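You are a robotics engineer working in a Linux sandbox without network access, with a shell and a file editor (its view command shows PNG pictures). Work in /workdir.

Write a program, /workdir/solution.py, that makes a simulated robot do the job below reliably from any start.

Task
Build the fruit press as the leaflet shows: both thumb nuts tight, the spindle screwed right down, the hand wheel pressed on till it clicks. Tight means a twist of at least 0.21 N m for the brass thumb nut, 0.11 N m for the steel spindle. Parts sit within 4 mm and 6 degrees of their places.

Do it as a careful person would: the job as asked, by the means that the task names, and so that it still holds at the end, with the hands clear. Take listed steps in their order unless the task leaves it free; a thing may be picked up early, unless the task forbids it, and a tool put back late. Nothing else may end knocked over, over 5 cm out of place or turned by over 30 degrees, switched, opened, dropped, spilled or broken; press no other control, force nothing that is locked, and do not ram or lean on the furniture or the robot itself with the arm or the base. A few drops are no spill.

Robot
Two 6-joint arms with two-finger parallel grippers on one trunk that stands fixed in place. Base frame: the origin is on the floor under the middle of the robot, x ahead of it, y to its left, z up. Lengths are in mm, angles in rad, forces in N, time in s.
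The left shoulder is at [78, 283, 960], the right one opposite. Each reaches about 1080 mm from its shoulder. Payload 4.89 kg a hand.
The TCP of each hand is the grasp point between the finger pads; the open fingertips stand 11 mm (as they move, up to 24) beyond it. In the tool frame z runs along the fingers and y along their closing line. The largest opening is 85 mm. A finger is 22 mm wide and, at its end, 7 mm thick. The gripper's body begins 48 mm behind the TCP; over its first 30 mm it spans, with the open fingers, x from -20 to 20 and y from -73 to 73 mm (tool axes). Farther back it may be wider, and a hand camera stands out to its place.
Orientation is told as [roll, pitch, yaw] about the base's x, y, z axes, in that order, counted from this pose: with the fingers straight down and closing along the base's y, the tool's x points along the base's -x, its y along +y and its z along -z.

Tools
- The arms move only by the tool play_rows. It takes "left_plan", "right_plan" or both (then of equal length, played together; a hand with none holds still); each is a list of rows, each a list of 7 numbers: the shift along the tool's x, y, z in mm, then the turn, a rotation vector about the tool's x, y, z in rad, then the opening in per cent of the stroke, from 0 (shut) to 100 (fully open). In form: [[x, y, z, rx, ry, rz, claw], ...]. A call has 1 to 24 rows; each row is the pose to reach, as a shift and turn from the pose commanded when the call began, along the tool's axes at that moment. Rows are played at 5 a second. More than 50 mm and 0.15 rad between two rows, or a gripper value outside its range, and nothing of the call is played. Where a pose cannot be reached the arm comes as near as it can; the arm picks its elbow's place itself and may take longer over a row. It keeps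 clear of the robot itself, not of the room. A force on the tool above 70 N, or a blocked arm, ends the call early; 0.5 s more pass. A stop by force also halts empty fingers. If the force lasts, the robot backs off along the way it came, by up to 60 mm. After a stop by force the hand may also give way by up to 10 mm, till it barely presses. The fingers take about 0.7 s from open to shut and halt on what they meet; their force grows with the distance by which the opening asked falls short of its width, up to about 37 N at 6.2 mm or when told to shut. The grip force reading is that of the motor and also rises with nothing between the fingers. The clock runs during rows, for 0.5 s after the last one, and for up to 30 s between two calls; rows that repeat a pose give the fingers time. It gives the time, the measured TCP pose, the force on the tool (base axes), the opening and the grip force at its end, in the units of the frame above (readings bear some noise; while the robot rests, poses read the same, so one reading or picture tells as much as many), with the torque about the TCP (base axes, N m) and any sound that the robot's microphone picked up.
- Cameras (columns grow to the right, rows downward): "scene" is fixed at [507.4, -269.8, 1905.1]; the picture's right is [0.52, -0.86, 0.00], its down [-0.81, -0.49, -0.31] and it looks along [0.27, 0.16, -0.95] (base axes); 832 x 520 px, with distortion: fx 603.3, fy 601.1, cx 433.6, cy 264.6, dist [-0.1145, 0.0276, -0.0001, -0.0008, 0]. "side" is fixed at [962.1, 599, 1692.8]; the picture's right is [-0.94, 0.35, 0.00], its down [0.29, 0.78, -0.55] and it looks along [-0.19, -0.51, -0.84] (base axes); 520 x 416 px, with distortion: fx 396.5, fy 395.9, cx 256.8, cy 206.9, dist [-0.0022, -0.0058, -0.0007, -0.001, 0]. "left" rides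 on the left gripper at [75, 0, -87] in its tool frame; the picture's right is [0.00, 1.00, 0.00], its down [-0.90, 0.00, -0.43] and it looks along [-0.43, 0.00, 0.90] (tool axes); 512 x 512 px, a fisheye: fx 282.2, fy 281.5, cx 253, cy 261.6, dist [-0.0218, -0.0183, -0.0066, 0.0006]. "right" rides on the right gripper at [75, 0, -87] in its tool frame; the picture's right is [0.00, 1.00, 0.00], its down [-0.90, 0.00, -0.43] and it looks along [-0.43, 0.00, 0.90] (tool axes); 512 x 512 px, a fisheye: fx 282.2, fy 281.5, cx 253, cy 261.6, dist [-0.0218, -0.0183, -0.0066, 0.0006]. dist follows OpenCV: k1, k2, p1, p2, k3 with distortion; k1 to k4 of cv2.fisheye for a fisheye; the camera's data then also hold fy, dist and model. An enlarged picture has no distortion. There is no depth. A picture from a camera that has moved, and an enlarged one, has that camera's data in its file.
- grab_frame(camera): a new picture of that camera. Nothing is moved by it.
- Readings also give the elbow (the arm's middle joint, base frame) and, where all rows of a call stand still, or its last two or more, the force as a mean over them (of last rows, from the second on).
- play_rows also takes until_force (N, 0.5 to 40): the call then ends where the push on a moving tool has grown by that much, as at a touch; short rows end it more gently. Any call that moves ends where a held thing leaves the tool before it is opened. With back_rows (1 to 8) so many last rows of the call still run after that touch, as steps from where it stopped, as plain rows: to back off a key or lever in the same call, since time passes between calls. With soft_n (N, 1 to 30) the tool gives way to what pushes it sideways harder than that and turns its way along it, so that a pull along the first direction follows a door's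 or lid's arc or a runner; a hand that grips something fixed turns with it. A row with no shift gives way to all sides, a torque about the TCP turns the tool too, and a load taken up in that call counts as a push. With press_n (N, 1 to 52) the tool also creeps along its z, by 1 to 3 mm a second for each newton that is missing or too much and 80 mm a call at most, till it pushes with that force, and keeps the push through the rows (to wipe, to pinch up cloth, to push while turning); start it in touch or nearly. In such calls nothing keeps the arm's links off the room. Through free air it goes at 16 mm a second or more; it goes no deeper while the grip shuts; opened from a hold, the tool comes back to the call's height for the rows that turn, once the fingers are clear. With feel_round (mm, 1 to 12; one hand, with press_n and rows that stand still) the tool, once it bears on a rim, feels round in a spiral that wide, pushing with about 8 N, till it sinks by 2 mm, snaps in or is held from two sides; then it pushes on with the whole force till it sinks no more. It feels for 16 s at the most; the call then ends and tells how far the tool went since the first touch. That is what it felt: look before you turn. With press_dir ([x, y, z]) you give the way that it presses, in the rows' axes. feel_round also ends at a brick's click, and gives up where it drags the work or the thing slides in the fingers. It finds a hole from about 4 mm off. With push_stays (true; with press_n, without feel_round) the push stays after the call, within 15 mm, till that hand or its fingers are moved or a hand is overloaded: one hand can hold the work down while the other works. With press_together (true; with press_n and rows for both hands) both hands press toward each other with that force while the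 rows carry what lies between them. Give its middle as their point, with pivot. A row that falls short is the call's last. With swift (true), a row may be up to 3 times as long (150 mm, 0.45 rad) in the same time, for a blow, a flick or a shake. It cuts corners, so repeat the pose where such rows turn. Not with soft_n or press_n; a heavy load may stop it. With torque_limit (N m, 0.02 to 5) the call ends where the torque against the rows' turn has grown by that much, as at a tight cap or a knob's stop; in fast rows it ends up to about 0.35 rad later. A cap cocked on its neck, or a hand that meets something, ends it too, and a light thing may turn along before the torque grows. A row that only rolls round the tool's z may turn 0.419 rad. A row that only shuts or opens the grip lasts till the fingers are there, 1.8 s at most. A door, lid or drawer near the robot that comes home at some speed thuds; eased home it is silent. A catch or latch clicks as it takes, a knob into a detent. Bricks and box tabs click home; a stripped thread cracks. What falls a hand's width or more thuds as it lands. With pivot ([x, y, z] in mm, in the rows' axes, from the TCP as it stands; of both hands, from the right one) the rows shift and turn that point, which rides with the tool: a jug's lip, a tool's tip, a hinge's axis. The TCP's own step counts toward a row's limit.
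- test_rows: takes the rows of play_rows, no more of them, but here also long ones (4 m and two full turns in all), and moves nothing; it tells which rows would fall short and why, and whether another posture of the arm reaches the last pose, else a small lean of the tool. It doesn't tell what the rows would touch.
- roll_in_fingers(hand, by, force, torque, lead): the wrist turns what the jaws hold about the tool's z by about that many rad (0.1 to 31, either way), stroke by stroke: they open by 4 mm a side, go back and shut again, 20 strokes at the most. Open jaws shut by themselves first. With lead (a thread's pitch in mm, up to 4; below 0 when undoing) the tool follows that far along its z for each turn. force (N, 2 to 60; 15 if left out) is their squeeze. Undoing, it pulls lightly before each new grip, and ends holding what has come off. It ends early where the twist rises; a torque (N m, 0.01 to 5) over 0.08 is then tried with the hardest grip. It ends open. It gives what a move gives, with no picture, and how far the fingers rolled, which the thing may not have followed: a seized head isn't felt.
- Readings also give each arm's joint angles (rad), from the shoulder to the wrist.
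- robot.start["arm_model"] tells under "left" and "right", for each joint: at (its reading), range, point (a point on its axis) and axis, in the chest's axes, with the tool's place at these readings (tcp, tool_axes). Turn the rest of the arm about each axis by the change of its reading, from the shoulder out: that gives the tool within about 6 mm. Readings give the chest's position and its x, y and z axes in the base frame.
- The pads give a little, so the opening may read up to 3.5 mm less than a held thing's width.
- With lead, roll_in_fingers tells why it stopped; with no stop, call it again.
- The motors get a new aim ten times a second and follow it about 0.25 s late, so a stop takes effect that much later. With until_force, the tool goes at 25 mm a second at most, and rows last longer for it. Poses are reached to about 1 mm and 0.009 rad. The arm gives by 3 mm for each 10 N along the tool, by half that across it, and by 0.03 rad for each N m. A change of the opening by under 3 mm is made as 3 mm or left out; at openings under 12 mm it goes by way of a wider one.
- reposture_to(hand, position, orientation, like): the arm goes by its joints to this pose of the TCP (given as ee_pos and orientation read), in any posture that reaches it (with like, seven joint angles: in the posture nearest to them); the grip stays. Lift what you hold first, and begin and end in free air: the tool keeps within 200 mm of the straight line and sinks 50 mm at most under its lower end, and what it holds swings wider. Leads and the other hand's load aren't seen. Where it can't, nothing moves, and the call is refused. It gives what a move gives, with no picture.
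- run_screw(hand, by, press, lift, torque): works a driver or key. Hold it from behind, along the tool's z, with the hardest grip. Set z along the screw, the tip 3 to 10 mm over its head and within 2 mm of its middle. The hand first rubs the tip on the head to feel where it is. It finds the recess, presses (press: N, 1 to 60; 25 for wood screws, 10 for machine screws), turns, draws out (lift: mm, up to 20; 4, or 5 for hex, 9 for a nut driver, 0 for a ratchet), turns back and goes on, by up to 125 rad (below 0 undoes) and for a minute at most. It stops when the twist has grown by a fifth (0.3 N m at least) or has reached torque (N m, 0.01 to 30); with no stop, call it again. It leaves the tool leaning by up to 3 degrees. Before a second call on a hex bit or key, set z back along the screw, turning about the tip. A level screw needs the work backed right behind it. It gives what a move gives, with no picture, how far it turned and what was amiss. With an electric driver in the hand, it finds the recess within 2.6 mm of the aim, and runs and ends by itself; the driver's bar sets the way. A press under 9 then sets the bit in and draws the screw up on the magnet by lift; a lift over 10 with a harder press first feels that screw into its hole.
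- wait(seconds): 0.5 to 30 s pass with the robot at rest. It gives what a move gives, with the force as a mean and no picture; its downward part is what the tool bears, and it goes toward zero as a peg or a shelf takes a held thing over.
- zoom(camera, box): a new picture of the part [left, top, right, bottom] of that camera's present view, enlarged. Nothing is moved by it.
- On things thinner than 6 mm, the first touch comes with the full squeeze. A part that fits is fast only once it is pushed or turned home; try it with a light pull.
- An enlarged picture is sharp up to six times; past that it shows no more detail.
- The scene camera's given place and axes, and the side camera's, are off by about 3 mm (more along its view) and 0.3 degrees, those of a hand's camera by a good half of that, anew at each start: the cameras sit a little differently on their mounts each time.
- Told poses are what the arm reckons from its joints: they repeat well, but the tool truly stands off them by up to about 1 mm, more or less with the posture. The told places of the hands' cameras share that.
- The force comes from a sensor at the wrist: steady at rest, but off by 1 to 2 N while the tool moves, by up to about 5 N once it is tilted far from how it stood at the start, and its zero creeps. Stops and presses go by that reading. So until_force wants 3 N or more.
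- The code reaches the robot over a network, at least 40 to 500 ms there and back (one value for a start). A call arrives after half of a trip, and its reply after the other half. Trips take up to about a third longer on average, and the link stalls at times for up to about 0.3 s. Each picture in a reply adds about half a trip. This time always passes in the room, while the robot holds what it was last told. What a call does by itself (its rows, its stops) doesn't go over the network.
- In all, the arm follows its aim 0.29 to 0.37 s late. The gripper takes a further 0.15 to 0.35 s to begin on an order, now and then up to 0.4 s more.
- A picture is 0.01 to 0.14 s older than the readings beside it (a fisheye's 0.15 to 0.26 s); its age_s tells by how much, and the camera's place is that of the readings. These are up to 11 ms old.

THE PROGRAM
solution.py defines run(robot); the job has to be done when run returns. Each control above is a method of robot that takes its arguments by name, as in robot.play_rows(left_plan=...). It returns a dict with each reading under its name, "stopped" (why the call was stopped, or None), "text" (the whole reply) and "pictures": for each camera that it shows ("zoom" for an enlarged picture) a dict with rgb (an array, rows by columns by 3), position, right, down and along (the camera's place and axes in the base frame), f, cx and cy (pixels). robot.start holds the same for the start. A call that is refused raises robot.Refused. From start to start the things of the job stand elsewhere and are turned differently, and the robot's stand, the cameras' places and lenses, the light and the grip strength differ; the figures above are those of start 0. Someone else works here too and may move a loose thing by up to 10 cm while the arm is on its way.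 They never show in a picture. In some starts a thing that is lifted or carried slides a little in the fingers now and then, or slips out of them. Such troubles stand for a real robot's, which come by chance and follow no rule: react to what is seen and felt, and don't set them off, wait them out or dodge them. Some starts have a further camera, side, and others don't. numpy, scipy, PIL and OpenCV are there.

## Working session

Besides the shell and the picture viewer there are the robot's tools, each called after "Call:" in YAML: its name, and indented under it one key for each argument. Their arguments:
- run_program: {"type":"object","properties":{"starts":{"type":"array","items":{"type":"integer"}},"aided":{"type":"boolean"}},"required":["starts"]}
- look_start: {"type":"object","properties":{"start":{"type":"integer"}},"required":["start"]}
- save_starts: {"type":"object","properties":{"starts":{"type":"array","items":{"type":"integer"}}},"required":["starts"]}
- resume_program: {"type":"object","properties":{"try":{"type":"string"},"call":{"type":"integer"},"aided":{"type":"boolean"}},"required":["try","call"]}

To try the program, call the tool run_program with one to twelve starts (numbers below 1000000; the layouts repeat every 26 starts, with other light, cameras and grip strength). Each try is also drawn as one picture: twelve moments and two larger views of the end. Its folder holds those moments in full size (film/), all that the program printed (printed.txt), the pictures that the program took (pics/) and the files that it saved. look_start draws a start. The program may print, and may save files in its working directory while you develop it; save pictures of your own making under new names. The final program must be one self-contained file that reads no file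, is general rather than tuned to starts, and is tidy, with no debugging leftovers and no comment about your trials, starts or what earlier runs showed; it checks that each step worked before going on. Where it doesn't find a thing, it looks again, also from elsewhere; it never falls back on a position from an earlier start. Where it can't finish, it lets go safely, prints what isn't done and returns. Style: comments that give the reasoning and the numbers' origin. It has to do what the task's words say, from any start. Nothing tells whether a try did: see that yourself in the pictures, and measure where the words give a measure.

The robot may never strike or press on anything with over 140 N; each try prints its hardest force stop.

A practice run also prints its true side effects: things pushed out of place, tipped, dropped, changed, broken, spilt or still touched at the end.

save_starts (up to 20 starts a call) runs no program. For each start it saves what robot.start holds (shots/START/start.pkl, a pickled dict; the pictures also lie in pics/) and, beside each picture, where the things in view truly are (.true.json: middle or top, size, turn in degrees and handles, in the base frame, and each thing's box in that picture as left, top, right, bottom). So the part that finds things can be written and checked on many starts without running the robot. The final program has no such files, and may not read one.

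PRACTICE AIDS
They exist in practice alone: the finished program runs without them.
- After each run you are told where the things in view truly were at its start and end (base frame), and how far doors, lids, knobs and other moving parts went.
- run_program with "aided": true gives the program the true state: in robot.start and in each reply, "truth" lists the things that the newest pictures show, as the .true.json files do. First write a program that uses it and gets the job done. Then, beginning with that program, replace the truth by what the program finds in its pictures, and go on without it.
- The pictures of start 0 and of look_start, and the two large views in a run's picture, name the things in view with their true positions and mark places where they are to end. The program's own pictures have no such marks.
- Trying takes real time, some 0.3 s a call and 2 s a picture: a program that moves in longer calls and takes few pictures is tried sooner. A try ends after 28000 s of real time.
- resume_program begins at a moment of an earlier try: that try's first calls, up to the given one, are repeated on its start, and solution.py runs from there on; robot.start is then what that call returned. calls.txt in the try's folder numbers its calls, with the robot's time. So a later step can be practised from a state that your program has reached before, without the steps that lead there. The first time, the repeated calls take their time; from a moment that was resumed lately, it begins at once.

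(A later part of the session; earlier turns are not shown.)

```bash
cd /workdir; cat src/50_bench.py src/60_plan.py
```

```text
# ---------------------------------------------------------------- what stands on the table

# The ways a part can rest on a flat top, each with the middle of its footprint at the origin.
STANDING = np.eye(4)
RESTS = {"spindle": [pose(COLLAR_R * Z, Y * np.pi / 2) @ pose(-SPINDLE_H / 2 * Z)],
         "stave": [pose(half * Z, axis * np.pi / 2) @ pose(-STAVE_H / 2 * Z) for half, axis in ((4, X), (15, Y))]}
# The share of its edges that a thing must show. Bare table gives under 0.2, clutter up to 0.4.
SEEN, FOUND = 0.3, 0.42
FAINT = {"spindle": 0.35, "print": SEEN}        # the spindle mirrors the table, which hides half of its outline
BALL = 58.0         # the radius of the arm's wrist joints


class Thing:
    def __init__(self, kind, T):
        self.kind, self.shape, self.T = kind, SHAPES[kind], T
        self.holder = None      # the rack or block that it stands in, or the pan once it is fitted
        self.astray = False     # it may not be where T says

    @property
    def fitted(self):
        return self.holder is not None and self.holder.kind == "pan"

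    @property
    def middle(self):
        return carry(self.T, np.mean(self.shape.bounds, 0))


def alike(shape, T):
    """The poses that look like T; for a round part, one every 15 degrees. A stave's ends are alike too."""
    step = shape.period or np.pi / 12
    ends = [T, T @ pose(STAVE_H * Z, X * np.pi)] if shape is SHAPES["stave"] else [T]
    return [end @ upright(0, 0, 0, step * k) for end in ends for k in range(round(2 * np.pi / step))]


def enlarged(robot, camera):
    """The table's region in a fixed camera's enlarged pictures, at about 1 mm a pixel."""
    lens = robot.start["pictures"][camera]
    frame = np.array(lens["rgb"].shape[1::-1])
    xs, ys = np.meshgrid(np.arange(540, 1260, 30), np.arange(-800, 640, 30))
    local = carry(inverse(camera_pose(lens)), np.c_[xs.ravel(), ys.ravel(), np.full(xs.size, TABLE_Z)])
    local = local[length(local[:, :2]) < 1.1 * local[:, 2]]
    matrix = np.array([[lens["f"], 0, lens["cx"]], [0, lens["fy"], lens["cy"]], [0, 0, 1]])
    pixels = cv2.projectPoints(local, np.zeros(3), np.zeros(3), matrix, np.array(lens["dist"], float))[0][:, 0]
    pixels = pixels[((pixels > 0) & (pixels < frame)).all(1)]
    size = frame * min(1, 0.9 * lens["f"] / np.median(local[:, 2]))
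    low = np.minimum(pixels.min(0), frame - size)
    high = np.maximum(low, pixels.max(0) - size)
    corners = itertools.product(*(np.linspace(a, b, int(np.ceil((b - a) / (0.9 * s))) + 1)
                                  for a, b, s in zip(low, high, size)))
    boxes = [[int(edge) for edge in (*corner, *(corner + size))] for corner in corners
             if (np.abs(pixels - corner - size / 2) < 0.45 * size).all(1).any()]
    return stitch([robot.zoom(camera=camera, box=box)["pictures"]["zoom"] for box in boxes])


def search(view, shape, rests, low, high, yaws=None, cell=2.0):
    """The best pose of a shape resting between low and high, and the share of its edges that show."""
    best = None, 0.0
    for rest in rests:
        reach = length(carry(rest, shape.edges[:, :3])[:, :2]).max()
        turn = min(0.15, 4 * cell / reach) if shape.period or rest[2, 2] < 0.9 else 0
        for rank, T in enumerate(spot(view, shape, rest, low, high, yaws, cell)):
            T, quality = fit(view, shape, T, [3 * cell, 3 * cell, 0, 0, 0, turn], pose((T @ inverse(rest))[:3, 3]))
            shown = len(view.visible(shape, T)[0]) / len(shape.outline(carry(inverse(T), view.eye))[0])
            # A few edges fit by chance; so do the poorer matches of the coarse search.
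            best = max(best, (T, quality * min(1, shown + 0.4) - 0.02 * rank), key=lambda pair: pair[1])
    return best


class Bench:
    """The table and the things on it."""

    def __init__(self):
        self.table = None
        self.things = []
        self.tried = collections.Counter()      # how often a thing was gone for with an arm and a grip

    def all(self, kind):
        return [thing for thing in self.things if thing.kind == kind]

    def one(self, kind):
        return self.all(kind)[0]

    def loose(self, kind):
        return [thing for thing in self.all(kind) if not thing.fitted]

    def shapes(self, *but, near=None):
        return [(thing.shape, thing.T) for thing in self.things
                if thing not in but and (near is None or length(thing.middle[:2] - near[:2]) < 260)]

    def add(self, kind, T, holder=None):
        self.things.append(Thing(kind, T))
        self.things[-1].holder = holder
        return self.things[-1]

    def put(self, thing, T):
        """Moves a thing in the plan, with all that stands in it."""
        for other in self.things:
            if other.holder is thing:
                self.put(other, T @ inverse(thing.T) @ other.T)
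        thing.T = T

    def holes(self, thing):
        """The free holes that a thing could stand in, each with its rack or block."""
        holder, places = {"stave": ("rack", RACK_SLOTS), "spindle": ("block", [BLOCK_HOLE])}.get(thing.kind, (None, []))
        taken = [other.T for other in self.all(thing.kind) if other is not thing and other.holder]
        return [(stand.T @ place, stand) for stand in self.all(holder) for place in places
                if all(apart(stand.T @ place, T) > 10 for T in taken)]

    def on_table(self, points, margin):
        return (np.abs(carry(inverse(self.table), points)[..., :2]) < TABLE_HALF - margin).all()

    # -- finding things

    def find(self, view, kind, but=()):
        """The likeliest pose of one more thing of this kind on the table, and the share of its edges that show."""
        low, high = self.table[:2, 3] - TABLE_HALF + 12, self.table[:2, 3] + TABLE_HALF - 12
        if view.tool is not None:       # a hand's view covers only what is below it
            low, high = np.maximum(low, view.eye[:2] - 300), np.minimum(high, view.eye[:2] + 380)
        view = view.without(self.shapes(*but) + view.blockers + [(SHAPES["table"], self.table)])
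        yaws = np.arange(-0.6, 0.6, 0.03) if kind == "print" else None        # the leaflet faces the robot
        cell = {"print": 4.0, "pan": 4.0}.get(kind, 2.0)
        T, quality = search(view, SHAPES[kind], RESTS.get(kind, [STANDING]), low, high, yaws, cell)
        note("find", kind, T, quality)
        return T, quality

    def survey(self, views):
        """Finds everything, the large things first; takes further views only while something is missing."""
        missing = ["pan", "full rack", "full rack", "ring", "hoop", "bar", "print", "wheel", "plate", "block",
                   "nut", "nut", "spindle"]
        for view in views:
            if self.table is None:
                # The table stands square before the robot, its front edge within arm's reach.
                T, quality = search(view, SHAPES["table"], [STANDING], (800, -400), (1200, 400), [0], 5.0)
                if quality < SEEN:
                    continue
                self.table = T
            missing = [kind for kind in missing if not self._enter(view, kind)]
            if not missing:
                return
        if missing != ["print"]:
            raise Trouble("not found on the table: " + ", ".join(missing))

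    def _enter(self, view, kind):
        if kind == "spindle":
            for block in self.all("block"):
                T, quality = fit(view, SHAPES[kind], block.T @ BLOCK_HOLE, [3, 3, 0, 0, 0, 0], others=self.shapes())
                note("spindle in block", quality)
                if quality > FOUND:
                    return self.add(kind, block.T @ BLOCK_HOLE, block)
        T, quality = self.find(view, kind)
        if quality < FAINT.get(kind, FOUND):
            return None
        if kind == "full rack":
            rack = self.add("rack", T)
            return [self.add("stave", T @ slot, rack) for slot in RACK_SLOTS]
        return self.add("leaflet" if kind == "print" else kind, T)

    def resurvey(self, views):
        """Finds again whatever is astray or no longer shows in its place, the large things first."""
        lost = None
        for view in views:
            if lost is None:
                lost = [thing for thing in self.things if thing.astray or not self._stays(view, thing)]
            for thing in sorted(lost, key=lambda thing: -np.ptp(thing.shape.hull, axis=0)[:2].max()):
                if self._relocate(view, thing, lost):
                    lost.remove(thing)
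            note("lost", [thing.kind for thing in lost])
            if not lost:
                return
        for thing in lost:
            if thing.fitted:
                print(f"The {thing.kind} was felt to go home, but no camera shows it clearly.")
                thing.astray = False
        if any(thing.astray for thing in lost):
            raise Trouble("not found again: " + ", ".join(thing.kind for thing in lost if thing.astray))

    def _match(self, view, thing, T):
        """How well a thing shows near T."""
        middle = carry(T, np.mean(thing.shape.bounds, 0))
        T, quality = fit(view, thing.shape, T, [4, 4, 0, 0, 0, 0.05], pose(middle), self.shapes(thing))
        keep(thing.kind, view, thing.shape, T, self.shapes(thing), quality, thing.T)
        return quality

    def _stays(self, view, thing):
        return thing.kind == "leaflet" or thing.holder or self._match(view, thing, thing.T) > FAINT.get(thing.kind, FOUND)

    def _relocate(self, view, thing, lost):
        """Takes the best match of these: where the thing was, a hole that it could stand in, the open table."""
        places = [(thing.T, thing.holder), *self.holes(thing)]
        matches = [(self._match(view, thing, T), T, holder) for T, holder in places]
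        T, quality = self.find(view, thing.kind, lost + [other for other in self.things if other.holder is thing])
        if T is not None and (apart(T, thing.T) > 3 or not thing.holder):
            # Of the poses that look alike, the one nearest its old one keeps what stands in it in the right holes.
            matches.append((quality, max(alike(thing.shape, T), key=lambda T: (T * thing.T)[:3, :3].sum()), None))
        quality, T, holder = max(matches, key=lambda match: match[0])
        if quality < FAINT.get(thing.kind, FOUND):
            return False
        self.put(thing, T)
        thing.holder, thing.astray = holder, False
        return True

    # -- keeping clear

    def clearance(self, arm, T, gap, but=(), load=np.zeros((0, 3)), limit=20.0):
        """The room round the fingertips, and round the rest of the hand, its load's points and the wrist."""
        skin = gripper_shape(gap).skin
        tips = skin[:, 2] > -5
        groups = carry(T, skin[tips]), carry(T, np.vstack([skin[~tips], load])), arm.joints(T)
        things = [thing for thing in self.things if thing not in but]
        boxes = np.reshape([carry(thing.T, thing.shape.hull) for thing in things], (-1, 8, 3))
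        lows, highs = boxes.min(1), boxes.max(1)
        rooms = []
        for points, radius in zip(groups, (0, 0, BALL)):
            low, high = points.min(0), points.max(0)
            room = min(limit + radius, low[2] - TABLE_Z)
            for k in np.nonzero(((lows < high + room) & (highs > low - room)).all(1))[0]:
                room = things[k].shape.distance(carry(inverse(things[k].T), points), room)
            rooms.append(room - radius)
        return rooms[0], min(rooms[1:])


# ---------------------------------------------------------------- choosing grips and ways

# Where each part may be pinched: the point between the pads, the way the camera looks, the width
# there, and the lowest that a fingertip may go. That is 2.5 mm over what the part stands on or,
# for the ring, over the pan's octagon; for the wheel over its spokes.
PINCHES = {
    "ring": [((0, SLOT_R, 12), 0, 18, 7.6)],
    "stave": [((x, 0, STAVE_H - 13), 0, 8, STAVE_H - 27) for x in (0, -7, 7)]
    + [((0, 0, STAVE_H - 13), np.pi / 2, 30, STAVE_H - 27)],
    "hoop": [((0, 51.3, 9), 0, 19, 2.5)],
    "plate": [((0, 0, PLATE_H - 14), 0, 18, PLATE_H - 30)],
    "bar": [((0, 0, 12), 0, 28, 2.5)],
    "nut": [((0, 0, 9.5), 0, 29, 3.0)],
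    "spindle": [((0, 0, 45), 0, 26, COLLAR_LOW + 1.5)],
    "wheel": [((0, 0, 17), 0, 25, 10.0)],
}
LEANS = np.radians([0, 15, -15, 30, -30, 45, -45, 60, -60, 72, -72])
SLACK = 10.0        # the fingers come and go this much wider than the part
LOOK_FROM = 60.0    # from this far back the camera sees a part over the fingertips
LEAVE_BY = 28.0     # and this far back the tips are well clear of it
CLEAR_TOP = TABLE_Z + PLATE_H + 12      # above every loose part, wherever someone may have put it
NO_WAY = 1e3


class Grip:
    """How a hand holds a part: the tool's pose in the part's frame."""

    def __init__(self, point, facing, width, depth, lean, slant):
        # A slanting pad dips a corner: it is 11 mm from its middle to its side.
        bite = np.clip((depth - 11 * np.sin(slant)) / np.cos(slant), -5.0 if depth < 3 else 1.0, 14.0)
        self.pose = pose(point) @ tool_axes(facing, lean) @ pose((bite - fingertip(width)) * Z)
        self.width, self.lean = width, lean
        self.cost = (lean / 0.5) ** 2 + 0.3 * (lean > 0) + 0.1 * abs(point[0])


@functools.cache
def grips(kind, lying):
    """The grips in which the hand touches the part with nothing but its pads, the plainest first."""
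    found = []
    for (point, facing, width, lowest), lean in itertools.product(PINCHES[kind], LEANS):
        depth, slant = point[2] - lowest, abs(lean)
        if lying:
            depth, slant = carry(RESTS[kind][0], point)[2] - 1.8, np.pi / 2 - slant
        for flip in (0, np.pi) if point[0] or point[1] else (0,):
            grip = Grip(point, facing + flip, width, depth, lean, min(slant, 1.4))
            hand = gripper_shape(width + SLACK).skin
            if min(SHAPES[kind].distance(carry(back(grip.pose, by), hand), 3.0) for by in (0, 15, 30)) > 2:
                found.append(grip)
    return sorted(found, key=lambda grip: grip.cost)


def back(T, by):
    return T @ pose(-by * Z)


def reach_cost(arm, tool, rise, retreat):
    """How awkward it is for the arm to take this pose, to rise from it and to draw back from it."""
    if abs(tool[2, 1]) > 0.15 or tool[2, 2] > -0.25:    # the fingers close level and point down
        return NO_WAY
    spare = min(arm.spare(T) for T in (tool, shifted(tool, rise * Z), back(tool, retreat)))
    return 4 * np.exp(-spare / 15) + 0.25 * abs(arm.roll(tool)) if spare > 5 else NO_WAY


def room_cost(bench, arm, thing, tool, width, rise):
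    """How tight it is round the open hand on its way in and out, and round the shut one as it rises."""
    checks = [(back(tool, by), width + SLACK) for by in (0, 15, 35, LOOK_FROM)]
    checks += [(shifted(tool, up * Z), width) for up in np.linspace(0, rise, int(rise / 15) + 2)[1:]]
    tips, rest = np.inf, np.inf
    for T, gap in checks:
        tips, rest = np.minimum((tips, rest), bench.clearance(arm, T, gap, (thing,), limit=12.0))
        if tips < 1.0 or rest < 2.5:
            return NO_WAY
    return 3 * np.exp(-tips / 1.5) + 14 * np.exp(-rest / 3.5) - 0.45    # nothing at the limit


def best_station(bench, arm, thing, T, grip, rise, limit, retreat=LEAVE_BY):
    """Of the poses that look like T the easiest with this grip, after its cost; None from limit on."""
    best = limit, None
    costs = [(reach_cost(arm, variant @ grip.pose, rise, retreat), variant) for variant in alike(thing.shape, T)]
    for cost, variant in sorted(costs, key=lambda pair: pair[0]):
        if cost + 0.3 < best[0]:        # a smaller gain is not worth the reckoning
            cost += room_cost(bench, arm, thing, variant @ grip.pose, grip.width, rise)
            best = min(best, (cost, variant), key=lambda pair: pair[0])
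    return best


def depth_in(holder):
    """How deep things stand in a holder; in the pan it is the rim's height over the floor."""
    return {"rack": RACK_H - 8, "block": BLOCK_H - 6, "pan": 13}.get(holder and holder.kind, 0)


def lift_of(thing):
    """How far a thing goes straight up to be free."""
    return depth_in(thing.holder) + 12


@dataclasses.dataclass
class Transfer:
    """One hand's way of bringing a thing from start to goal."""
    arm: Arm
    thing: Thing
    grip: Grip
    start: np.ndarray
    goal: np.ndarray

    def passable(self, bench, rise):
        """Whether there are routes to the thing, with it to the goal, and away from there."""
        arm, grip = self.arm, self.grip
        take, leave = self.start @ grip.pose, self.goal @ grip.pose
        legs = ((shifted(take, lift_of(self.thing) * Z), shifted(leave, rise * Z), grip.width, self.thing, inverse(grip.pose)),
                (arm.parking, back(take, LOOK_FROM), grip.width + SLACK),
                (arm.farthest(leave, -leave[:3, 2], LOOK_FROM), arm.parking, grip.width + SLACK))
        return all(plan_route(bench, arm, *leg) for leg in legs)


def plan_transfer(bench, arms, things, goal, rise, square=False):
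    """The easiest Transfer of one of the things to a goal that it comes down on from rise above, or None.

    With square the tool's z must be the part's axis, as it has to be for screwing.
    """
    best, ends, limit = None, {}, 40.0
    for rank, thing in enumerate(things):
        for grip, arm in itertools.product(grips(thing.kind, tilt_of(thing.T) > 1), arms):
            # The first things are preferred, and a way that has not failed yet.
            left = limit - grip.cost - 0.5 * rank - 2 * bench.tried[thing, arm, grip]
            if left <= 0 or square and grip.lean:
                continue
            if (grip, arm) not in ends:
                ends[grip, arm] = best_station(bench, arm, thing, goal, grip, rise, limit - grip.cost)
            leave, end = ends[grip, arm]
            if end is not None and leave < left:
                take, start = best_station(bench, arm, thing, thing.T, grip, lift_of(thing), left - leave, LOOK_FROM)
                plan = Transfer(arm, thing, grip, start, end)
                if start is not None and plan.passable(bench, rise):
                    best, limit = plan, limit + take + leave - left
    note("cost", limit)
    return best


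def plan_route(bench, arm, start, goal, gap, load=None, hold=None):
    """Waypoints to a goal: up, across at the lowest height that is clear, and down; None if there is no way."""
    skin = carry(hold, load.shape.skin) if load else np.zeros((0, 3))
    outline = np.vstack([gripper_shape(gap).skin, skin])

    def room(T):
        return min(bench.clearance(arm, T, gap, [load], skin, 12.0))

    def free(waypoints, need):
        poses = [T for A, B in zip(waypoints, waypoints[1:]) for T in arm.between(A, B, 10.0, 0.07)]
        return all(arm.spare(T) > 3 for T in poses) and all(room(T) >= need for T in poses[::-1])

    def climb(T, z):
        """Straight up as far as the arm reaches, the rest of the way slanting toward its base."""
        rise = max(0, z - T[2, 3])
        return [T, arm.farthest(T, Z, rise), arm.within_reach(shifted(T, rise * Z), 6.0)]

    needs = [min(3.0, room(T) - 0.5) for T in (start, goal)]
    if apart(start, goal) < 40 and free([start, goal], min(needs)):
        return [goal]
    floor = max(T[2, 3] + CLEAR_TOP - carry(T, outline)[:, 2].min() for T in (start, goal))
    across = np.cross(unit((goal - start)[:3, 3] * [1, 1, 0]), Z)
    for z in np.arange(floor, 1160, 15):
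        up, down = climb(start, z), climb(goal, z)[::-1]
        if min(room(up[-1]), room(down[0])) < 11 or not (free(up, needs[0]) and free(down, needs[1])):
            continue
        line = arm.between(up[-1], down[0], 5.0, 0.05)
        detours = [[arm.within_reach(shifted(line[len(line) // 2], side * across))] for side in (0, 80, -80, 160, -160)]
        for via in [[], *detours]:
            if free([up[-1], *via, down[0]], 11.0):
                route = up + via + down
                return [B for A, B in zip(route, route[1:]) if not np.allclose(A, B, atol=0.01)]
    return None
```

```bash
cd /workdir; cat src/70_hands.py
```

```text
# ---------------------------------------------------------------- taking and placing

SURE = 0.38         # the share of its edges that a thing shows at the least from close by
# Where a part that lands on a rim is tried next: the mouths take it from about 1.3 mm off.
PECKS = [radius * heading(angle) for radius, count in ((1.4, 6), (2.8, 8), (4.4, 4))
         for angle in np.arange(count) * 2 * np.pi / count]
WIDE = ("pan", "ring", "hoop", "bar", "wheel", "rack")     # their size in a picture tells their distance


def lean_of(T, goal):
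    return np.arccos(np.clip(T[:3, 2] @ goal[:3, 2], -1, 1))


class Hands:
    """Both arms at work on the bench, one at a time."""

    def __init__(self, robot):
        self.robot = robot
        self.arms = [Arm(robot, side) for side in ("left", "right")]
        self.bench = Bench()

    def travel(self, arm, goal):
        """Goes to a goal, the other arm out of the way. It comes down feeling, for things may have been moved."""
        for other in self.arms:
            if other is not arm and apart(other.aim, other.parking) > 5 and goal is not arm.parking:
                self.travel(other, other.parking)
        route = plan_route(self.bench, arm, arm.aim, goal, max(arm.gap, arm.opening), arm.held, arm.hold)
        if route is None:
            raise Trouble(f"the {arm.side} arm has no clear way")
        if len(route) > 1 and route[-2][2, 3] > goal[2, 3] + 15:
            arm.free_move(*route[:-1])
            arm.free_move(goal, mm=12, until_force=15)
        else:
            arm.free_move(*route)

    # -- looking

    def picture(self, arm, thing, margin, centre=Z, within=np.inf):
        """The hand's picture of a thing, or of its edges within a distance of a centre, and what may hide it."""
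        others = self.bench.shapes(thing, near=thing.middle)
        eye = carry(arm.aim, arm.mount[:3, 3])
        points = in_sight(thing.shape, thing.T, eye, others + [(gripper_shape(arm.gap), arm.aim)])[0]
        points = points[length(points - centre) < within]
        return arm.look([points if len(points) > 11 else carry(thing.T, thing.shape.hull)], margin), others

    def sight(self, arm, thing, spans, centre=None, within=np.inf, level=False):
        """A thing's pose as the hand's camera sees it now; spans are along and about the base's axes.

        With level, the thing's known height sets the arm's right: it is told up to 2 mm off, and a
        slanting look turns that into an error to the side.
        """
        centre = thing.middle if centre is None else centre
        view, others = self.picture(arm, thing, 3 + max(spans), centre, within)
        T, quality = fit(view, thing.shape, thing.T, spans, pose(centre), others)
        if thing.kind == "stave" and thing.holder:      # it may lean in its slot
            T, quality = refit(view, thing.shape, T, [1, 1, 0, 0, 0, 0.01], [2, 4, 0, 0.09, 0, 0], T, others)
        if level:
            freed, better = fit(view, thing.shape, T, [3, 3, 3, 0, 0, min(spans[5], 0.02)], pose(centre), others)
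            if better > max(0.55, quality - 0.02):
                T, quality = freed, better
        keep(thing.kind, view, thing.shape, T, others, quality, thing.T)
        if quality < min(SURE, FAINT.get(thing.kind, 1) - 0.05):
            thing.astray = True
            raise Trouble(f"the {thing.kind} does not show where it should be")
        if level:
            arm.level(T[2, 3] - thing.T[2, 3])
            T[2, 3] = thing.T[2, 3]
        return T

    def sight_load(self, arm):
        """Measures how the load sits in the fingers; it may have slid or turned between the pads."""
        thing = arm.held
        thing.T = arm.aim @ arm.hold
        view, others = self.picture(arm, thing, 9)
        T, quality = refit(view, thing.shape, arm.aim @ arm.hold, [1.5, 1, 1, 0.015, 0.015, 0.02],
                           [5, 0, 7, 0, 0.1, 0], arm.aim, others)
        keep(thing.kind, view, thing.shape, T, others, quality, arm.aim @ arm.hold)
        if quality > SEEN:
            thing.T, arm.hold = T, inverse(arm.aim) @ T

    def confirm(self, arm, thing, goal, holder):
        """Checks in a picture that a thing sits at its goal, within the task's 4 mm and 6 degrees."""
        thing.T = goal
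        view, others = self.picture(arm, thing, 10)
        turn = 0.03 if thing.shape.period else 0
        # A stave has 5 degrees of play in its slot, but its foot cannot go anywhere.
        snug = [1.5, 1.5, 1.5, 0.09 if thing.kind == "stave" else 0.02, 0.02, turn]
        T, quality = refit(view, thing.shape, goal, snug, [4, 4, 13, 0, 0, 3 * turn], goal, others)
        keep(thing.kind, view, thing.shape, T, others, quality, goal)
        thing.holder, thing.astray = holder, quality < SEEN
        if thing.astray:
            raise Trouble(f"the {thing.kind} does not show in its place")
        off = length((T - goal)[:3, 3])
        if off > 4 or length(turn_of(inverse(goal) @ T)) > 0.105:
            thing.T, thing.holder = T, None
            raise Trouble(f"the {thing.kind} sits {off:.1f} mm off its place")
        if thing.kind == "stave":
            thing.T = T

    # -- taking

    def approach(self, arm, thing, grip):
        """Brings the open fingers round a thing, measuring it on the way."""
        arm.width, arm.opening = grip.width, grip.width + SLACK
        tool = thing.T @ grip.pose
        self.travel(arm, arm.farthest(tool, -tool[:3, 2], LOOK_FROM))
        turn = 0.15 if thing.shape.period or tilt_of(thing.T) > 1 else 0
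        on_table = abs(thing.T[2, 3] - TABLE_Z) < 0.1
        thing.T = self.sight(arm, thing, [14, 14, 0, 0, 0, turn], level=on_table and thing.kind in WIDE)
        thing.astray = True             # until the fingers are safely round it
        arm.free_move(back(thing.T @ grip.pose, LEAVE_BY), mm=10, until_force=8)
        arm.free_move(thing.T @ grip.pose, mm=6, until_force=6)

    def take(self, plan):
        arm, thing, grip = plan.arm, plan.thing, plan.grip
        thing.T = plan.start
        self.bench.tried[thing, arm, grip] += 1
        self.approach(arm, thing, grip)
        arm.set_gap(0, 2)
        note("gripped", arm.gap, arm.force)
        if not arm.grips:
            raise Trouble(f"the fingers shut to {arm.gap:.0f} mm on the {thing.kind}")
        arm.held, arm.hold = thing, inverse(grip.pose)
        rise, thing.holder, thing.astray = lift_of(thing), None, False
        arm.free_move(shifted(arm.aim, rise * Z), mm=6)

    # -- placing

    def bring(self, arm, goal, joint):
        """Holds the load over its goal; gives the goal as measured on the joint's gauge from there.

        The same camera sees the load and the gauge, so its own error and the arm's drop out.
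        """
        gauge = joint.gauge
        self.travel(arm, shifted(goal, joint.rise * Z) @ inverse(arm.hold) @ pose(joint.aside * Y))
        if not arm.grips:
            raise Trouble(f"the {arm.held.kind} slipped out of the fingers")
        self.sight_load(arm)
        if gauge is None:
            return goal
        turn = 0.06 if gauge.shape.period and joint.within > 60 else 0
        T = self.sight(arm, gauge, [8, 8, 0, 0, 0, turn], goal[:3, 3], joint.within, gauge.kind in ("ring", "rack"))
        change, whole = T @ inverse(gauge.T), gauge.holder or gauge
        self.bench.put(whole, change @ whole.T)
        return change @ goal

    def lower(self, arm, goal, height):
        """Lowers the load from a height over its goal till it bears; gives by how much it stopped short."""
        tool = goal @ inverse(arm.hold)
        arm.free_move(shifted(tool, height * Z), mm=10, until_force=8)
        arm.move(shifted(tool, -1.5 * Z), mm=2.5, until_force=8)
        short = arm.measured[2, 3] - tool[2, 3]
        note("lowered", arm.reply["stopped"], short, arm.force, arm.gap)
        if not arm.grips:
            raise Trouble(f"the {arm.held.kind} slipped out of the fingers")
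        return short

    def insert(self, arm, goal, joint):
        """Sets the load into its goal. If it lands on a rim, measures again and then tries round about."""
        for offsets in ([0 * Z], [0 * Z] + PECKS):
            goal = self.bring(arm, goal, joint)
            height = joint.rise - 6
            for offset in offsets:
                short = self.lower(arm, shifted(goal, goal[:3, :3] @ offset), height)
                if short < 2.5:
                    arm.free_move(arm.measured)     # takes the strain off, which would flick a light part
                    return goal
                height = short + 3
                arm.free_move(shifted(arm.aim, 3 * Z), mm=3)
            arm.free_move(shifted(goal, joint.rise * Z) @ inverse(arm.hold), mm=8)
        raise Trouble(f"the {arm.held.kind} stops {short:.0f} mm short of its place")

    def let_go(self, arm):
        """Opens the fingers and draws them back. A load is astray until it has been seen again."""
        if arm.held:
            arm.held.T = arm.measured @ arm.hold if arm.grips else upright(*arm.aim[:2, 3], TABLE_Z)
            arm.held.astray, arm.held = True, None
        arm.set_gap(arm.width + SLACK, 2)
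        arm.free_move(arm.farthest(arm.aim, -arm.aim[:3, 2], LOOK_FROM), mm=12)

    def straighten(self, stave, goal):
        """Stands a stave upright that leans in its slot: shut fingertips bear on its top and draw it over."""
        best = 40.0, None
        for facing, lean, arm in itertools.product(np.arange(4) * np.pi / 4, LEANS[:5], self.arms):
            tip = pose((-9 * np.sign(lean), 0, -fingertip(0)))          # leaning, the tips touch with an edge
            touch = types.SimpleNamespace(pose=pose(STAVE_H * Z) @ tool_axes(facing, lean) @ tip, width=0)
            cost, end = best_station(self.bench, arm, stave, goal, touch, 12, best[0] - abs(lean))
            if end is not None:
                best = cost + abs(lean), (arm, end @ touch.pose)
        if best[1] is None:
            return
        arm, tool = best[1]
        arm.opening = 0
        self.travel(arm, arm.farthest(tool, -tool[:3, 2], LOOK_FROM))
        self.confirm(arm, stave, goal, stave.holder)
        over = carry(goal, STAVE_H * Z) - carry(stave.T, STAVE_H * Z) + (stave.T - goal)[:3, 3]
        tool = shifted(tool, carry(stave.T, STAVE_H * Z) - carry(goal, STAVE_H * Z))
        arm.free_move(shifted(tool, 8 * Z), mm=10)
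        arm.move(shifted(tool, -3 * Z), mm=1, until_force=3)
        note("touch", arm.reply["stopped"], arm.measured[2, 3] - tool[2, 3], arm.force, over)
        arm.move(shifted(arm.aim, over * [1, 1, 0]), mm=1)
        arm.free_move(shifted(arm.aim, 6 * Z), mm=1.5)
        arm.free_move(arm.farthest(arm.aim, -arm.aim[:3, 2], LOOK_FROM), mm=12)
        self.confirm(arm, stave, goal, stave.holder)

    # -- fastening

    def screw(self, arm, thing, grip, joint, seat):
        """Turns a part, which stands on its thread, until it is down on its seat and takes the torque."""
        arm.held, thing.astray = None, False
        for _ in range(8):
            # 19 rad is what a call gets through in its minute.
            reply = self.robot.roll_in_fingers(hand=arm.side, by=19, torque=joint.torque, lead=joint.lead)
            arm.heard(reply)
            arm.opening, before = arm.gap, thing.T[2, 3]
            thing.T[2, 3] = max(seat, before - joint.lead * reply["fingers rolled"] / (2 * np.pi))
            # The tool follows the lead only in part, so it is set on the part afresh each time.
            arm.free_move(shifted(thing.T @ grip.pose, 4 * Z))
            thing.T = self.sight(arm, thing, [1.5, 1.5, 4, 0, 0, 0])
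            note("screwed", reply["stopped"], reply["fingers rolled"], thing.T[2, 3] - seat, before - thing.T[2, 3])
            if "torque asked" in (reply["stopped"] or "") and thing.T[2, 3] < seat + 1.8:
                return
            arm.free_move(thing.T @ grip.pose, mm=4)
        raise Trouble(f"the {thing.kind} did not come tight")

    def press(self, arm):
        """Pushes the load on till it clicks; push fits need up to 30 N."""
        for force in (36, 48):
            arm.play([arm.aim] * 14, press_n=force)
            note("pressed", arm.measured @ arm.hold, arm.force, arm.reply.get("heard"))
            if any(sound in str(arm.reply.get("heard")) for sound in ("snap", "click")):
                return
        raise Trouble(f"the {arm.held.kind} did not click home")
```

```bash
cd /workdir; cat src/80_job.py
```

```text
# ---------------------------------------------------------------- the job

@dataclasses.dataclass
class Joint:
    """How a part goes into its place."""
    kind: str
    place: np.ndarray       # its pose in the pan's frame; for a threaded part where the thread takes
    rise: float             # it is measured from this far above, where it is still 12 mm or more clear
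    gauge: Thing = None     # the thing that it is measured against
    within: float = 130.0   # and how much of that, round the place
    aside: float = 0.0      # the look is taken from this far to the side, where the part hides the gauge
    run: float = 0.0        # how far it goes on down when it is screwed or pressed
    lead: float = 0.0       # a thread's pitch
    torque: float = 0.0     # and its twist: a third over the task's, well short of the pads' slipping at 0.45 N m
    along: np.ndarray = None    # the way that the fingers must point, in the pan's frame, if there is no choice
    part: Thing = None
    troubles: int = 0

    @property
    def done(self):
        return self.part is not None and self.part.fitted


def leaflet_steps(bench):
    """The leaflet's steps 2 to 10. The staves go in round the side away from the spout first."""
    pan, ring, hoop, bar = (bench.one(kind) for kind in ("pan", "ring", "hoop", "bar"))
    slot = pose((SLOT_R, 0, FLOOR + SLOT_FLOOR), Z * np.pi / 2)
    staves = [Joint("stave", upright(0, 0, 0, k * np.pi / 4) @ slot, 28, ring) for k in range(8)]
    staves[4].along = unit(0.6 * Y - Z)     # between a post and its neighbour, the hand has to lean aside
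    bar_top, spindle_seat = SHOULDER + BAR_H, SHOULDER + BUSH_H - COLLAR_LOW
    return [
        Joint("ring", pose(FLOOR * Z), 25, pan),
        *staves,
        Joint("hoop", pose((FLOOR + SLOT_FLOOR + STAVE_H + HOOP_ROOF - HOOP_H) * Z), 30, ring),
        Joint("plate", pose(BOSS * Z), 110, hoop),
        Joint("bar", pose(SHOULDER * Z), 50, pan, aside=26),
        *(Joint("nut", pose((x, 0, bar_top + 8)), 40, pan, 45, run=8, lead=1.5, torque=0.28, along=-Z)
          for x in (POST_X, -POST_X)),
        Joint("spindle", pose((spindle_seat + 12) * Z), 50, bar, 55, run=12, lead=3.0, torque=0.16, along=-Z),
        Joint("wheel", pose((spindle_seat + COLLAR_TOP + 1.5) * Z), 36, bar, run=1.5, along=-Z),
    ]


def reach_spare(arm, point, along=-Z):
    """The arm's spare length with the fingers at a point, pointing that way."""
    facing = unit((point - arm.base) * [1, 1, 0])
    side = unit(np.cross(facing, along))
    T = pose(point)
    T[:3, :3] = np.c_[np.cross(side, along), side, along]
    return arm.spare(T)


def pan_room(thing, pan, shift):
    """The level room between a thing and the pan, its spout included, all along a shift."""
    points = carry(thing.T, thing.shape.skin)[:, :2]
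    rooms = []
    for centre, radius in ((carry(pan.T, 0 * Z), 104), (carry(pan.T, -115 * Y), 18)):
        arms = points - centre[:2]
        share = np.clip(arms @ shift[:2] / max(shift @ shift, 1e-9), 0, 1)
        rooms.append(length(arms - share[:, None] * shift[:2]).min() - radius)
    return min(rooms)


class Job(Hands):
    def __init__(self, robot):
        super().__init__(robot)
        self.steps = []
        self.scene_error = None     # of the scene camera's places, as a hand's camera tells

    @property
    def pending(self):
        return [joint for joint in self.steps if not joint.done]

    def build(self):
        for arm in self.arms:
            arm.free_move(arm.parking)
            if not arm.calibrate():
                print(f"The {arm.side} camera could not be checked on its fingers; its told place is used.")
        self.bench.survey(self.overviews())
        self.steps = leaflet_steps(self.bench)
        self.work()

    def work(self):
        """Does the first step that is not done. After any trouble it clears its hands and takes stock."""
        troubled = False
        while self.pending:
            try:
                if troubled:
                    self.stand_clear()
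                    self.bench.resurvey(self.overviews())
                if self.pending[0].kind == "ring":
                    self.ready_pan()
                self.fit(self.pending[0])
                troubled = False
                save_bench(self)
            except Trouble as trouble:
                note("TROUBLE", trouble)
                troubled, joint = True, (self.pending or self.steps)[0]
                joint.troubles += 1
                if joint.troubles > 7:
                    raise
                print(f"Taking stock: {trouble}.")

    def overviews(self):
        """Views of the table, each taken only when the earlier ones did not show everything."""
        view = enlarged(self.robot, "scene")
        if self.scene_error is not None:
            view.camera = shifted(view.camera, self.scene_error)
        yield view
        if "side" in self.robot.start["pictures"]:
            yield enlarged(self.robot, "side")
        if self.bench.table is not None:
            front = self.bench.table[:3, 3] - TABLE_HALF[0] * X
            for arm, out in itertools.product(self.arms, (150, 450)):
                below = front + arm.sign * out * Y
                self.travel(arm, arm.within_reach(pose(below + 360 * Z - 20 * X) @ tool_axes(0)))
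                corners = np.c_[rectangle(110, 110), np.zeros(4)]
                yield arm.look([below + 220 * X + corner + corners for corner in corners], 20)

    def stand_clear(self):
        """Puts down what a hand still holds, and parks both."""
        for arm in self.arms:
            if arm.held and arm.grips:
                self.put_aside(arm)
            elif arm.held or min(self.bench.clearance(arm, arm.aim, arm.gap)) < 8:
                self.let_go(arm)
        for arm in self.arms:
            self.travel(arm, arm.parking)

    # -- step 1: the pan, within both arms' reach

    def sight_pan(self):
        """Measures the pan from over its posts; gives the arm that looked."""
        pan = self.bench.one("pan")
        arm = max(self.arms, key=lambda arm: reach_spare(arm, pan.middle))
        facing = np.arctan2(*(pan.middle - arm.base)[1::-1])
        lean = np.clip((40 - reach_spare(arm, pan.middle + 150 * Z)) / 400, 0, 0.6)
        arm.opening = FULL_GAP
        self.travel(arm, arm.within_reach(back(pose(pan.middle) @ tool_axes(facing, lean), 170)))
        T = self.sight(arm, pan, [18, 18, 0, 0, 0, 0.12], level=True)
        if self.scene_error is None:        # the scene camera errs alike on all things
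            self.scene_error = (T - pan.T)[:3, 3]
            for thing in self.bench.things:
                thing.T = shifted(thing.T, self.scene_error)
            self.bench.table = shifted(self.bench.table, self.scene_error)
        self.bench.put(pan, T)
        return arm

    def strain(self, T):
        """How hard it is to reach all places on a pan at T. Where it may, a hand leans to reach farther."""
        total = 0.0
        for joint in self.pending:
            top = carry(T @ joint.place, (SHAPES[joint.kind].bounds[1][2] + 15) * Z)
            costs = []
            for arm in self.arms:
                fetch = max(reach_spare(arm, thing.middle) for thing in self.bench.loose(joint.kind))
                if joint.along is None:
                    spare = reach_spare(arm, top + 30 * Z)
                    costs.append((max(0, 20 - spare) / 70) ** 2 + min(3, (max(0, 20 - fetch) / 70) ** 2))
                else:
                    spare = reach_spare(arm, top + (50 if joint.run else 10) * Z, T[:3, :3] @ joint.along)
                    costs.append(min(4 * np.exp(-spare / 12), 30 - spare / 10) + 4 * (fetch < 15))
            total += min(costs)
        return total

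    def plan_pull(self):
        """The best pull of the pan: its shift, the parts in its way, and the arm and pose that hook it; or None."""
        bench, pan = self.bench, self.bench.one("pan")
        others = [thing for thing in bench.things if thing is not pan]
        limit, options = self.strain(pan.T) - 2, []
        for angle, distance in itertools.product(np.radians(np.arange(90, 271, 10)), range(30, 400, 15)):
            shift = distance * heading(angle)
            if limit > 0 and bench.on_table(pan.T[:3, 3] + shift, 108):
                options.append((self.strain(shifted(pan.T, shift)) + distance / 100, shift))
        best = None
        for cost, shift in sorted(options, key=lambda option: option[0]):
            if cost >= limit:
                break
            rooms = np.array([pan_room(thing, pan, shift) for thing in others])
            blocking = [thing for thing, room in zip(others, rooms) if room < 12]
            cost += 3 * len(blocking) + 4 * np.exp(-rooms[rooms >= 12] / 10).sum()
            # Racks, block and leaflet have to stay where they are.
            if cost < limit and all(thing.kind in PINCHES and not thing.holder for thing in blocking):
                hook = self.plan_hook(shift, blocking)
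                if hook:
                    limit, best = cost, (shift, blocking, *hook)
        return best

    def plan_hook(self, shift, but):
        """An arm and a pose, in the pan's frame, with the open fingers inside the rim that leads."""
        pan = self.bench.one("pan")
        for lean, sense, arm in itertools.product(np.radians([0, 10, 20, 30]), (1, -1), self.arms):
            facing = np.arctan2(*(-sense * shift)[1::-1])       # the camera may be on either side
            # The tips stand 62 mm from the middle, 14 short of the rim, their lowest corner on the floor.
            tips = carry(pan.T, (FLOOR + 11 * np.sin(lean)) * Z) + 62 * unit(shift)
            hook = back(pose(tips) @ tool_axes(facing, sense * lean), fingertip(FULL_GAP))
            down = [shifted(hook, up * Z) for up in (3.5, 20, 40, 60)]
            along = [shifted(hook, share * shift + up * Z) for share in np.linspace(0, 1, 8) for up in (0, 60)]
            if (all(arm.spare(T) > 10 for T in down + along)
                    and all(min(self.bench.clearance(arm, T, FULL_GAP, but)) > 3 for T in down)
                    and all(min(self.bench.clearance(arm, T, FULL_GAP, [pan, *but])) > 8 for T in along)):
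                return arm, inverse(pan.T) @ hook
        return None

    def ready_pan(self):
        """Pulls the pan nearer if need be. At 35 N it is too heavy for one hand's pinch, but it slides at 20 N."""
        pan = self.bench.one("pan")
        self.sight_pan()
        for _ in range(3):
            pull = self.plan_pull()
            note("PULL", self.strain(pan.T), pull and (pull[0], [thing.kind for thing in pull[1]], pull[2].side, np.degrees(np.pi - tilt_of(pull[3]))))
            if pull is None:
                return
            shift, blocking, arm, hook = pull
            for thing in blocking:
                self.move_aside(thing, shift)
            arm.opening = FULL_GAP
            self.travel(arm, shifted(pan.T @ hook, 60 * Z))
            pan.T = self.sight(arm, pan, [8, 8, 0, 0, 0, 0.06])
            hook = pan.T @ hook
            arm.free_move(shifted(hook, 20 * Z), mm=12)
            arm.move(shifted(hook, 0.5 * Z), mm=3, until_force=5)
            start = arm.measured
            if start[2, 3] > hook[2, 3] + 4:
                raise Trouble("the fingers did not get down into the pan")
            stopped = arm.move(shifted(start, shift + 14 * unit(shift)), mm=6, until_force=38)
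            note("pulled", stopped, arm.measured[:3, 3] - start[:3, 3], arm.force)
            arm.free_move(shifted(arm.aim, -14 * unit(shift)), mm=4)
            pan.T = shifted(pan.T, (arm.aim - start)[:3, 3] * [1, 1, 0])
            arm.free_move(shifted(arm.aim, 60 * Z), mm=10)
            self.sight_pan()

    # -- stopovers

    def shelves(self, thing, arms, shift=0 * Z):
        """Places to put a thing down, best first, each with what it would stand in.

        Places on the table are within the arms' reach, and clear of the pan and of its shift.
        """
        bench = self.bench
        yield from bench.holes(thing)
        if thing.kind == "spindle":     # it cannot stand on its tip
            return
        clutter = KDTree(np.vstack([carry(T, shape.skin)[:, :2] for shape, T in bench.shapes(thing)]))
        places = []
        for x, y in itertools.product(np.arange(-330, 100, 20), np.arange(-580, 581, 20)):
            for yaw in (0, np.pi / 2) if thing.shape.period == np.pi else (0,):
                trial = Thing(thing.kind, bench.table @ upright(x, y, 0, yaw))
                outline = carry(trial.T, thing.shape.skin[::7])
                if bench.on_table(outline, 15):
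                    room = clutter.query(outline[:, :2], distance_upper_bound=60)[0].min()
                    if room > 15 and pan_room(trial, bench.one("pan"), shift) > 30:
                        spare = min(reach_spare(arm, trial.middle + 60 * Z) for arm in arms)
                        places.append((min(room, 45) + min(spare, 40) - apart(trial.T, thing.T) / 20, trial.T))
        for _, T in sorted(places, key=lambda place: -place[0])[:60:4]:
            yield T, None

    def set_down(self, arm, goal, holder):
        thing = arm.held
        goal = self.insert(arm, goal, Joint(thing.kind, goal, depth_in(holder) + 16, holder))
        self.let_go(arm)
        self.confirm(arm, thing, goal, holder)

    def move_aside(self, thing, shift=0 * Z, arms=None):
        """Moves a part out of the pan's way, or to where it can be taken the way it has to be."""
        arms = arms or [max(self.arms, key=lambda arm: reach_spare(arm, thing.middle))]
        for goal, holder in self.shelves(thing, arms, shift):
            plan = plan_transfer(self.bench, self.arms, [thing], goal, depth_in(holder) + 16)
            if plan:
                note("PLAN aside", thing.kind, plan.arm.side, plan.grip.lean, plan.grip.width, plan.goal)
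                self.take(plan)
                return self.set_down(plan.arm, plan.goal, holder)
        thing.astray = True
        raise Trouble(f"no hand can get at the {thing.kind}")

    def put_aside(self, arm):
        """Puts down a load that did not go in, to take it afresh."""
        thing = arm.held
        grip = types.SimpleNamespace(pose=inverse(arm.hold), width=arm.width)
        for goal, holder in self.shelves(thing, [arm]):
            rise = depth_in(holder) + 16
            goal = best_station(self.bench, arm, thing, goal, grip, rise, 40.0)[1]
            if goal is not None and plan_route(self.bench, arm, arm.aim, shifted(goal, rise * Z) @ grip.pose,
                                               arm.gap, thing, arm.hold):
                return self.set_down(arm, goal, holder)
        raise Trouble(f"there is no place to put the {thing.kind} down")

    # -- steps 2 to 10

    def plan(self, joint, things):
        """How one of the things gets to the joint, if need be after a stopover."""
        for _ in range(3):
            goal = self.bench.one("pan").T @ joint.place
            plan = plan_transfer(self.bench, self.arms, things, goal, joint.rise, square=joint.run > 0)
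            if plan:
                note("PLAN", joint.kind, plan.arm.side, plan.grip.lean, plan.grip.width)
                return plan
            self.move_aside(things[0], arms=self.arms)
        raise Trouble(f"no hand can bring the {joint.kind} to its place")

    def fit(self, joint):
        pan = self.bench.one("pan")
        if joint.kind == "hoop":
            self.check_staves()
        # Lying staves go first, while there is room for a low hand; then far ones, for a leaning hand wants
        # room on the near side. A part that a broken-off attempt has left in the joint leaves no choice.
        things = sorted(self.bench.loose(joint.kind), key=lambda thing: (tilt_of(thing.T) < 1, -thing.T[0, 3]))
        begun = [thing for thing in things if length((thing.T - pan.T @ joint.place)[:3, 3]) < 16]
        plan = self.plan(joint, begun or things)
        arm, thing, on_pan = plan.arm, plan.thing, inverse(pan.T) @ plan.goal
        if begun and joint.lead:        # it is on its thread, and must not be pulled
            goal, thing.T = plan.goal, plan.start
            self.approach(arm, thing, plan.grip)
        else:
            self.take(plan)
            goal = self.insert(arm, pan.T @ on_pan, joint)
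            thing.T = upright(*(arm.measured @ arm.hold)[:3, 3], yaw_of(goal))
        goal, joint.part = shifted(goal, -joint.run * Z), thing
        if joint.lead:
            self.screw(arm, thing, plan.grip, joint, goal[2, 3])
        elif joint.run:
            self.press(arm)
        if joint.run:                   # the twist and the height, or the click, have shown that it is home
            thing.T, thing.holder, arm.held = goal, pan, None
        self.let_go(arm)
        if not joint.run:
            self.confirm(arm, thing, goal, pan)
            self.true_up(joint)

    def true_up(self, joint):
        """A stave that leans by under 3 degrees rights itself; one past that stays so, and would miss the hoop."""
        for _ in range(3):
            goal = self.bench.one("pan").T @ joint.place
            if lean_of(joint.part.T, goal) > 0.035:
                note("STRAIGHTEN", lean_of(joint.part.T, goal))
                self.straighten(joint.part, goal)

    def check_staves(self):
        pan, arm = self.bench.one("pan"), self.sight_pan()
        staves = [joint for joint in self.steps if joint.kind == "stave"]
        for joint in staves:
            self.confirm(arm, joint.part, pan.T @ joint.place, pan)
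        for joint in staves:
            self.true_up(joint)


def run(robot):
    robot = spy(robot)
    job = Job(robot)
    try:
        job.build()
    except (Trouble, robot.Refused) as trouble:
        left = ", ".join(joint.kind for joint in job.pending) or "all parts"
        print(f"Not finished: {trouble}. Still to fit: {left}.")
    try:
        job.stand_clear()
    except (Trouble, robot.Refused) as trouble:
        print(f"The hands could not be parked: {trouble}.")
```

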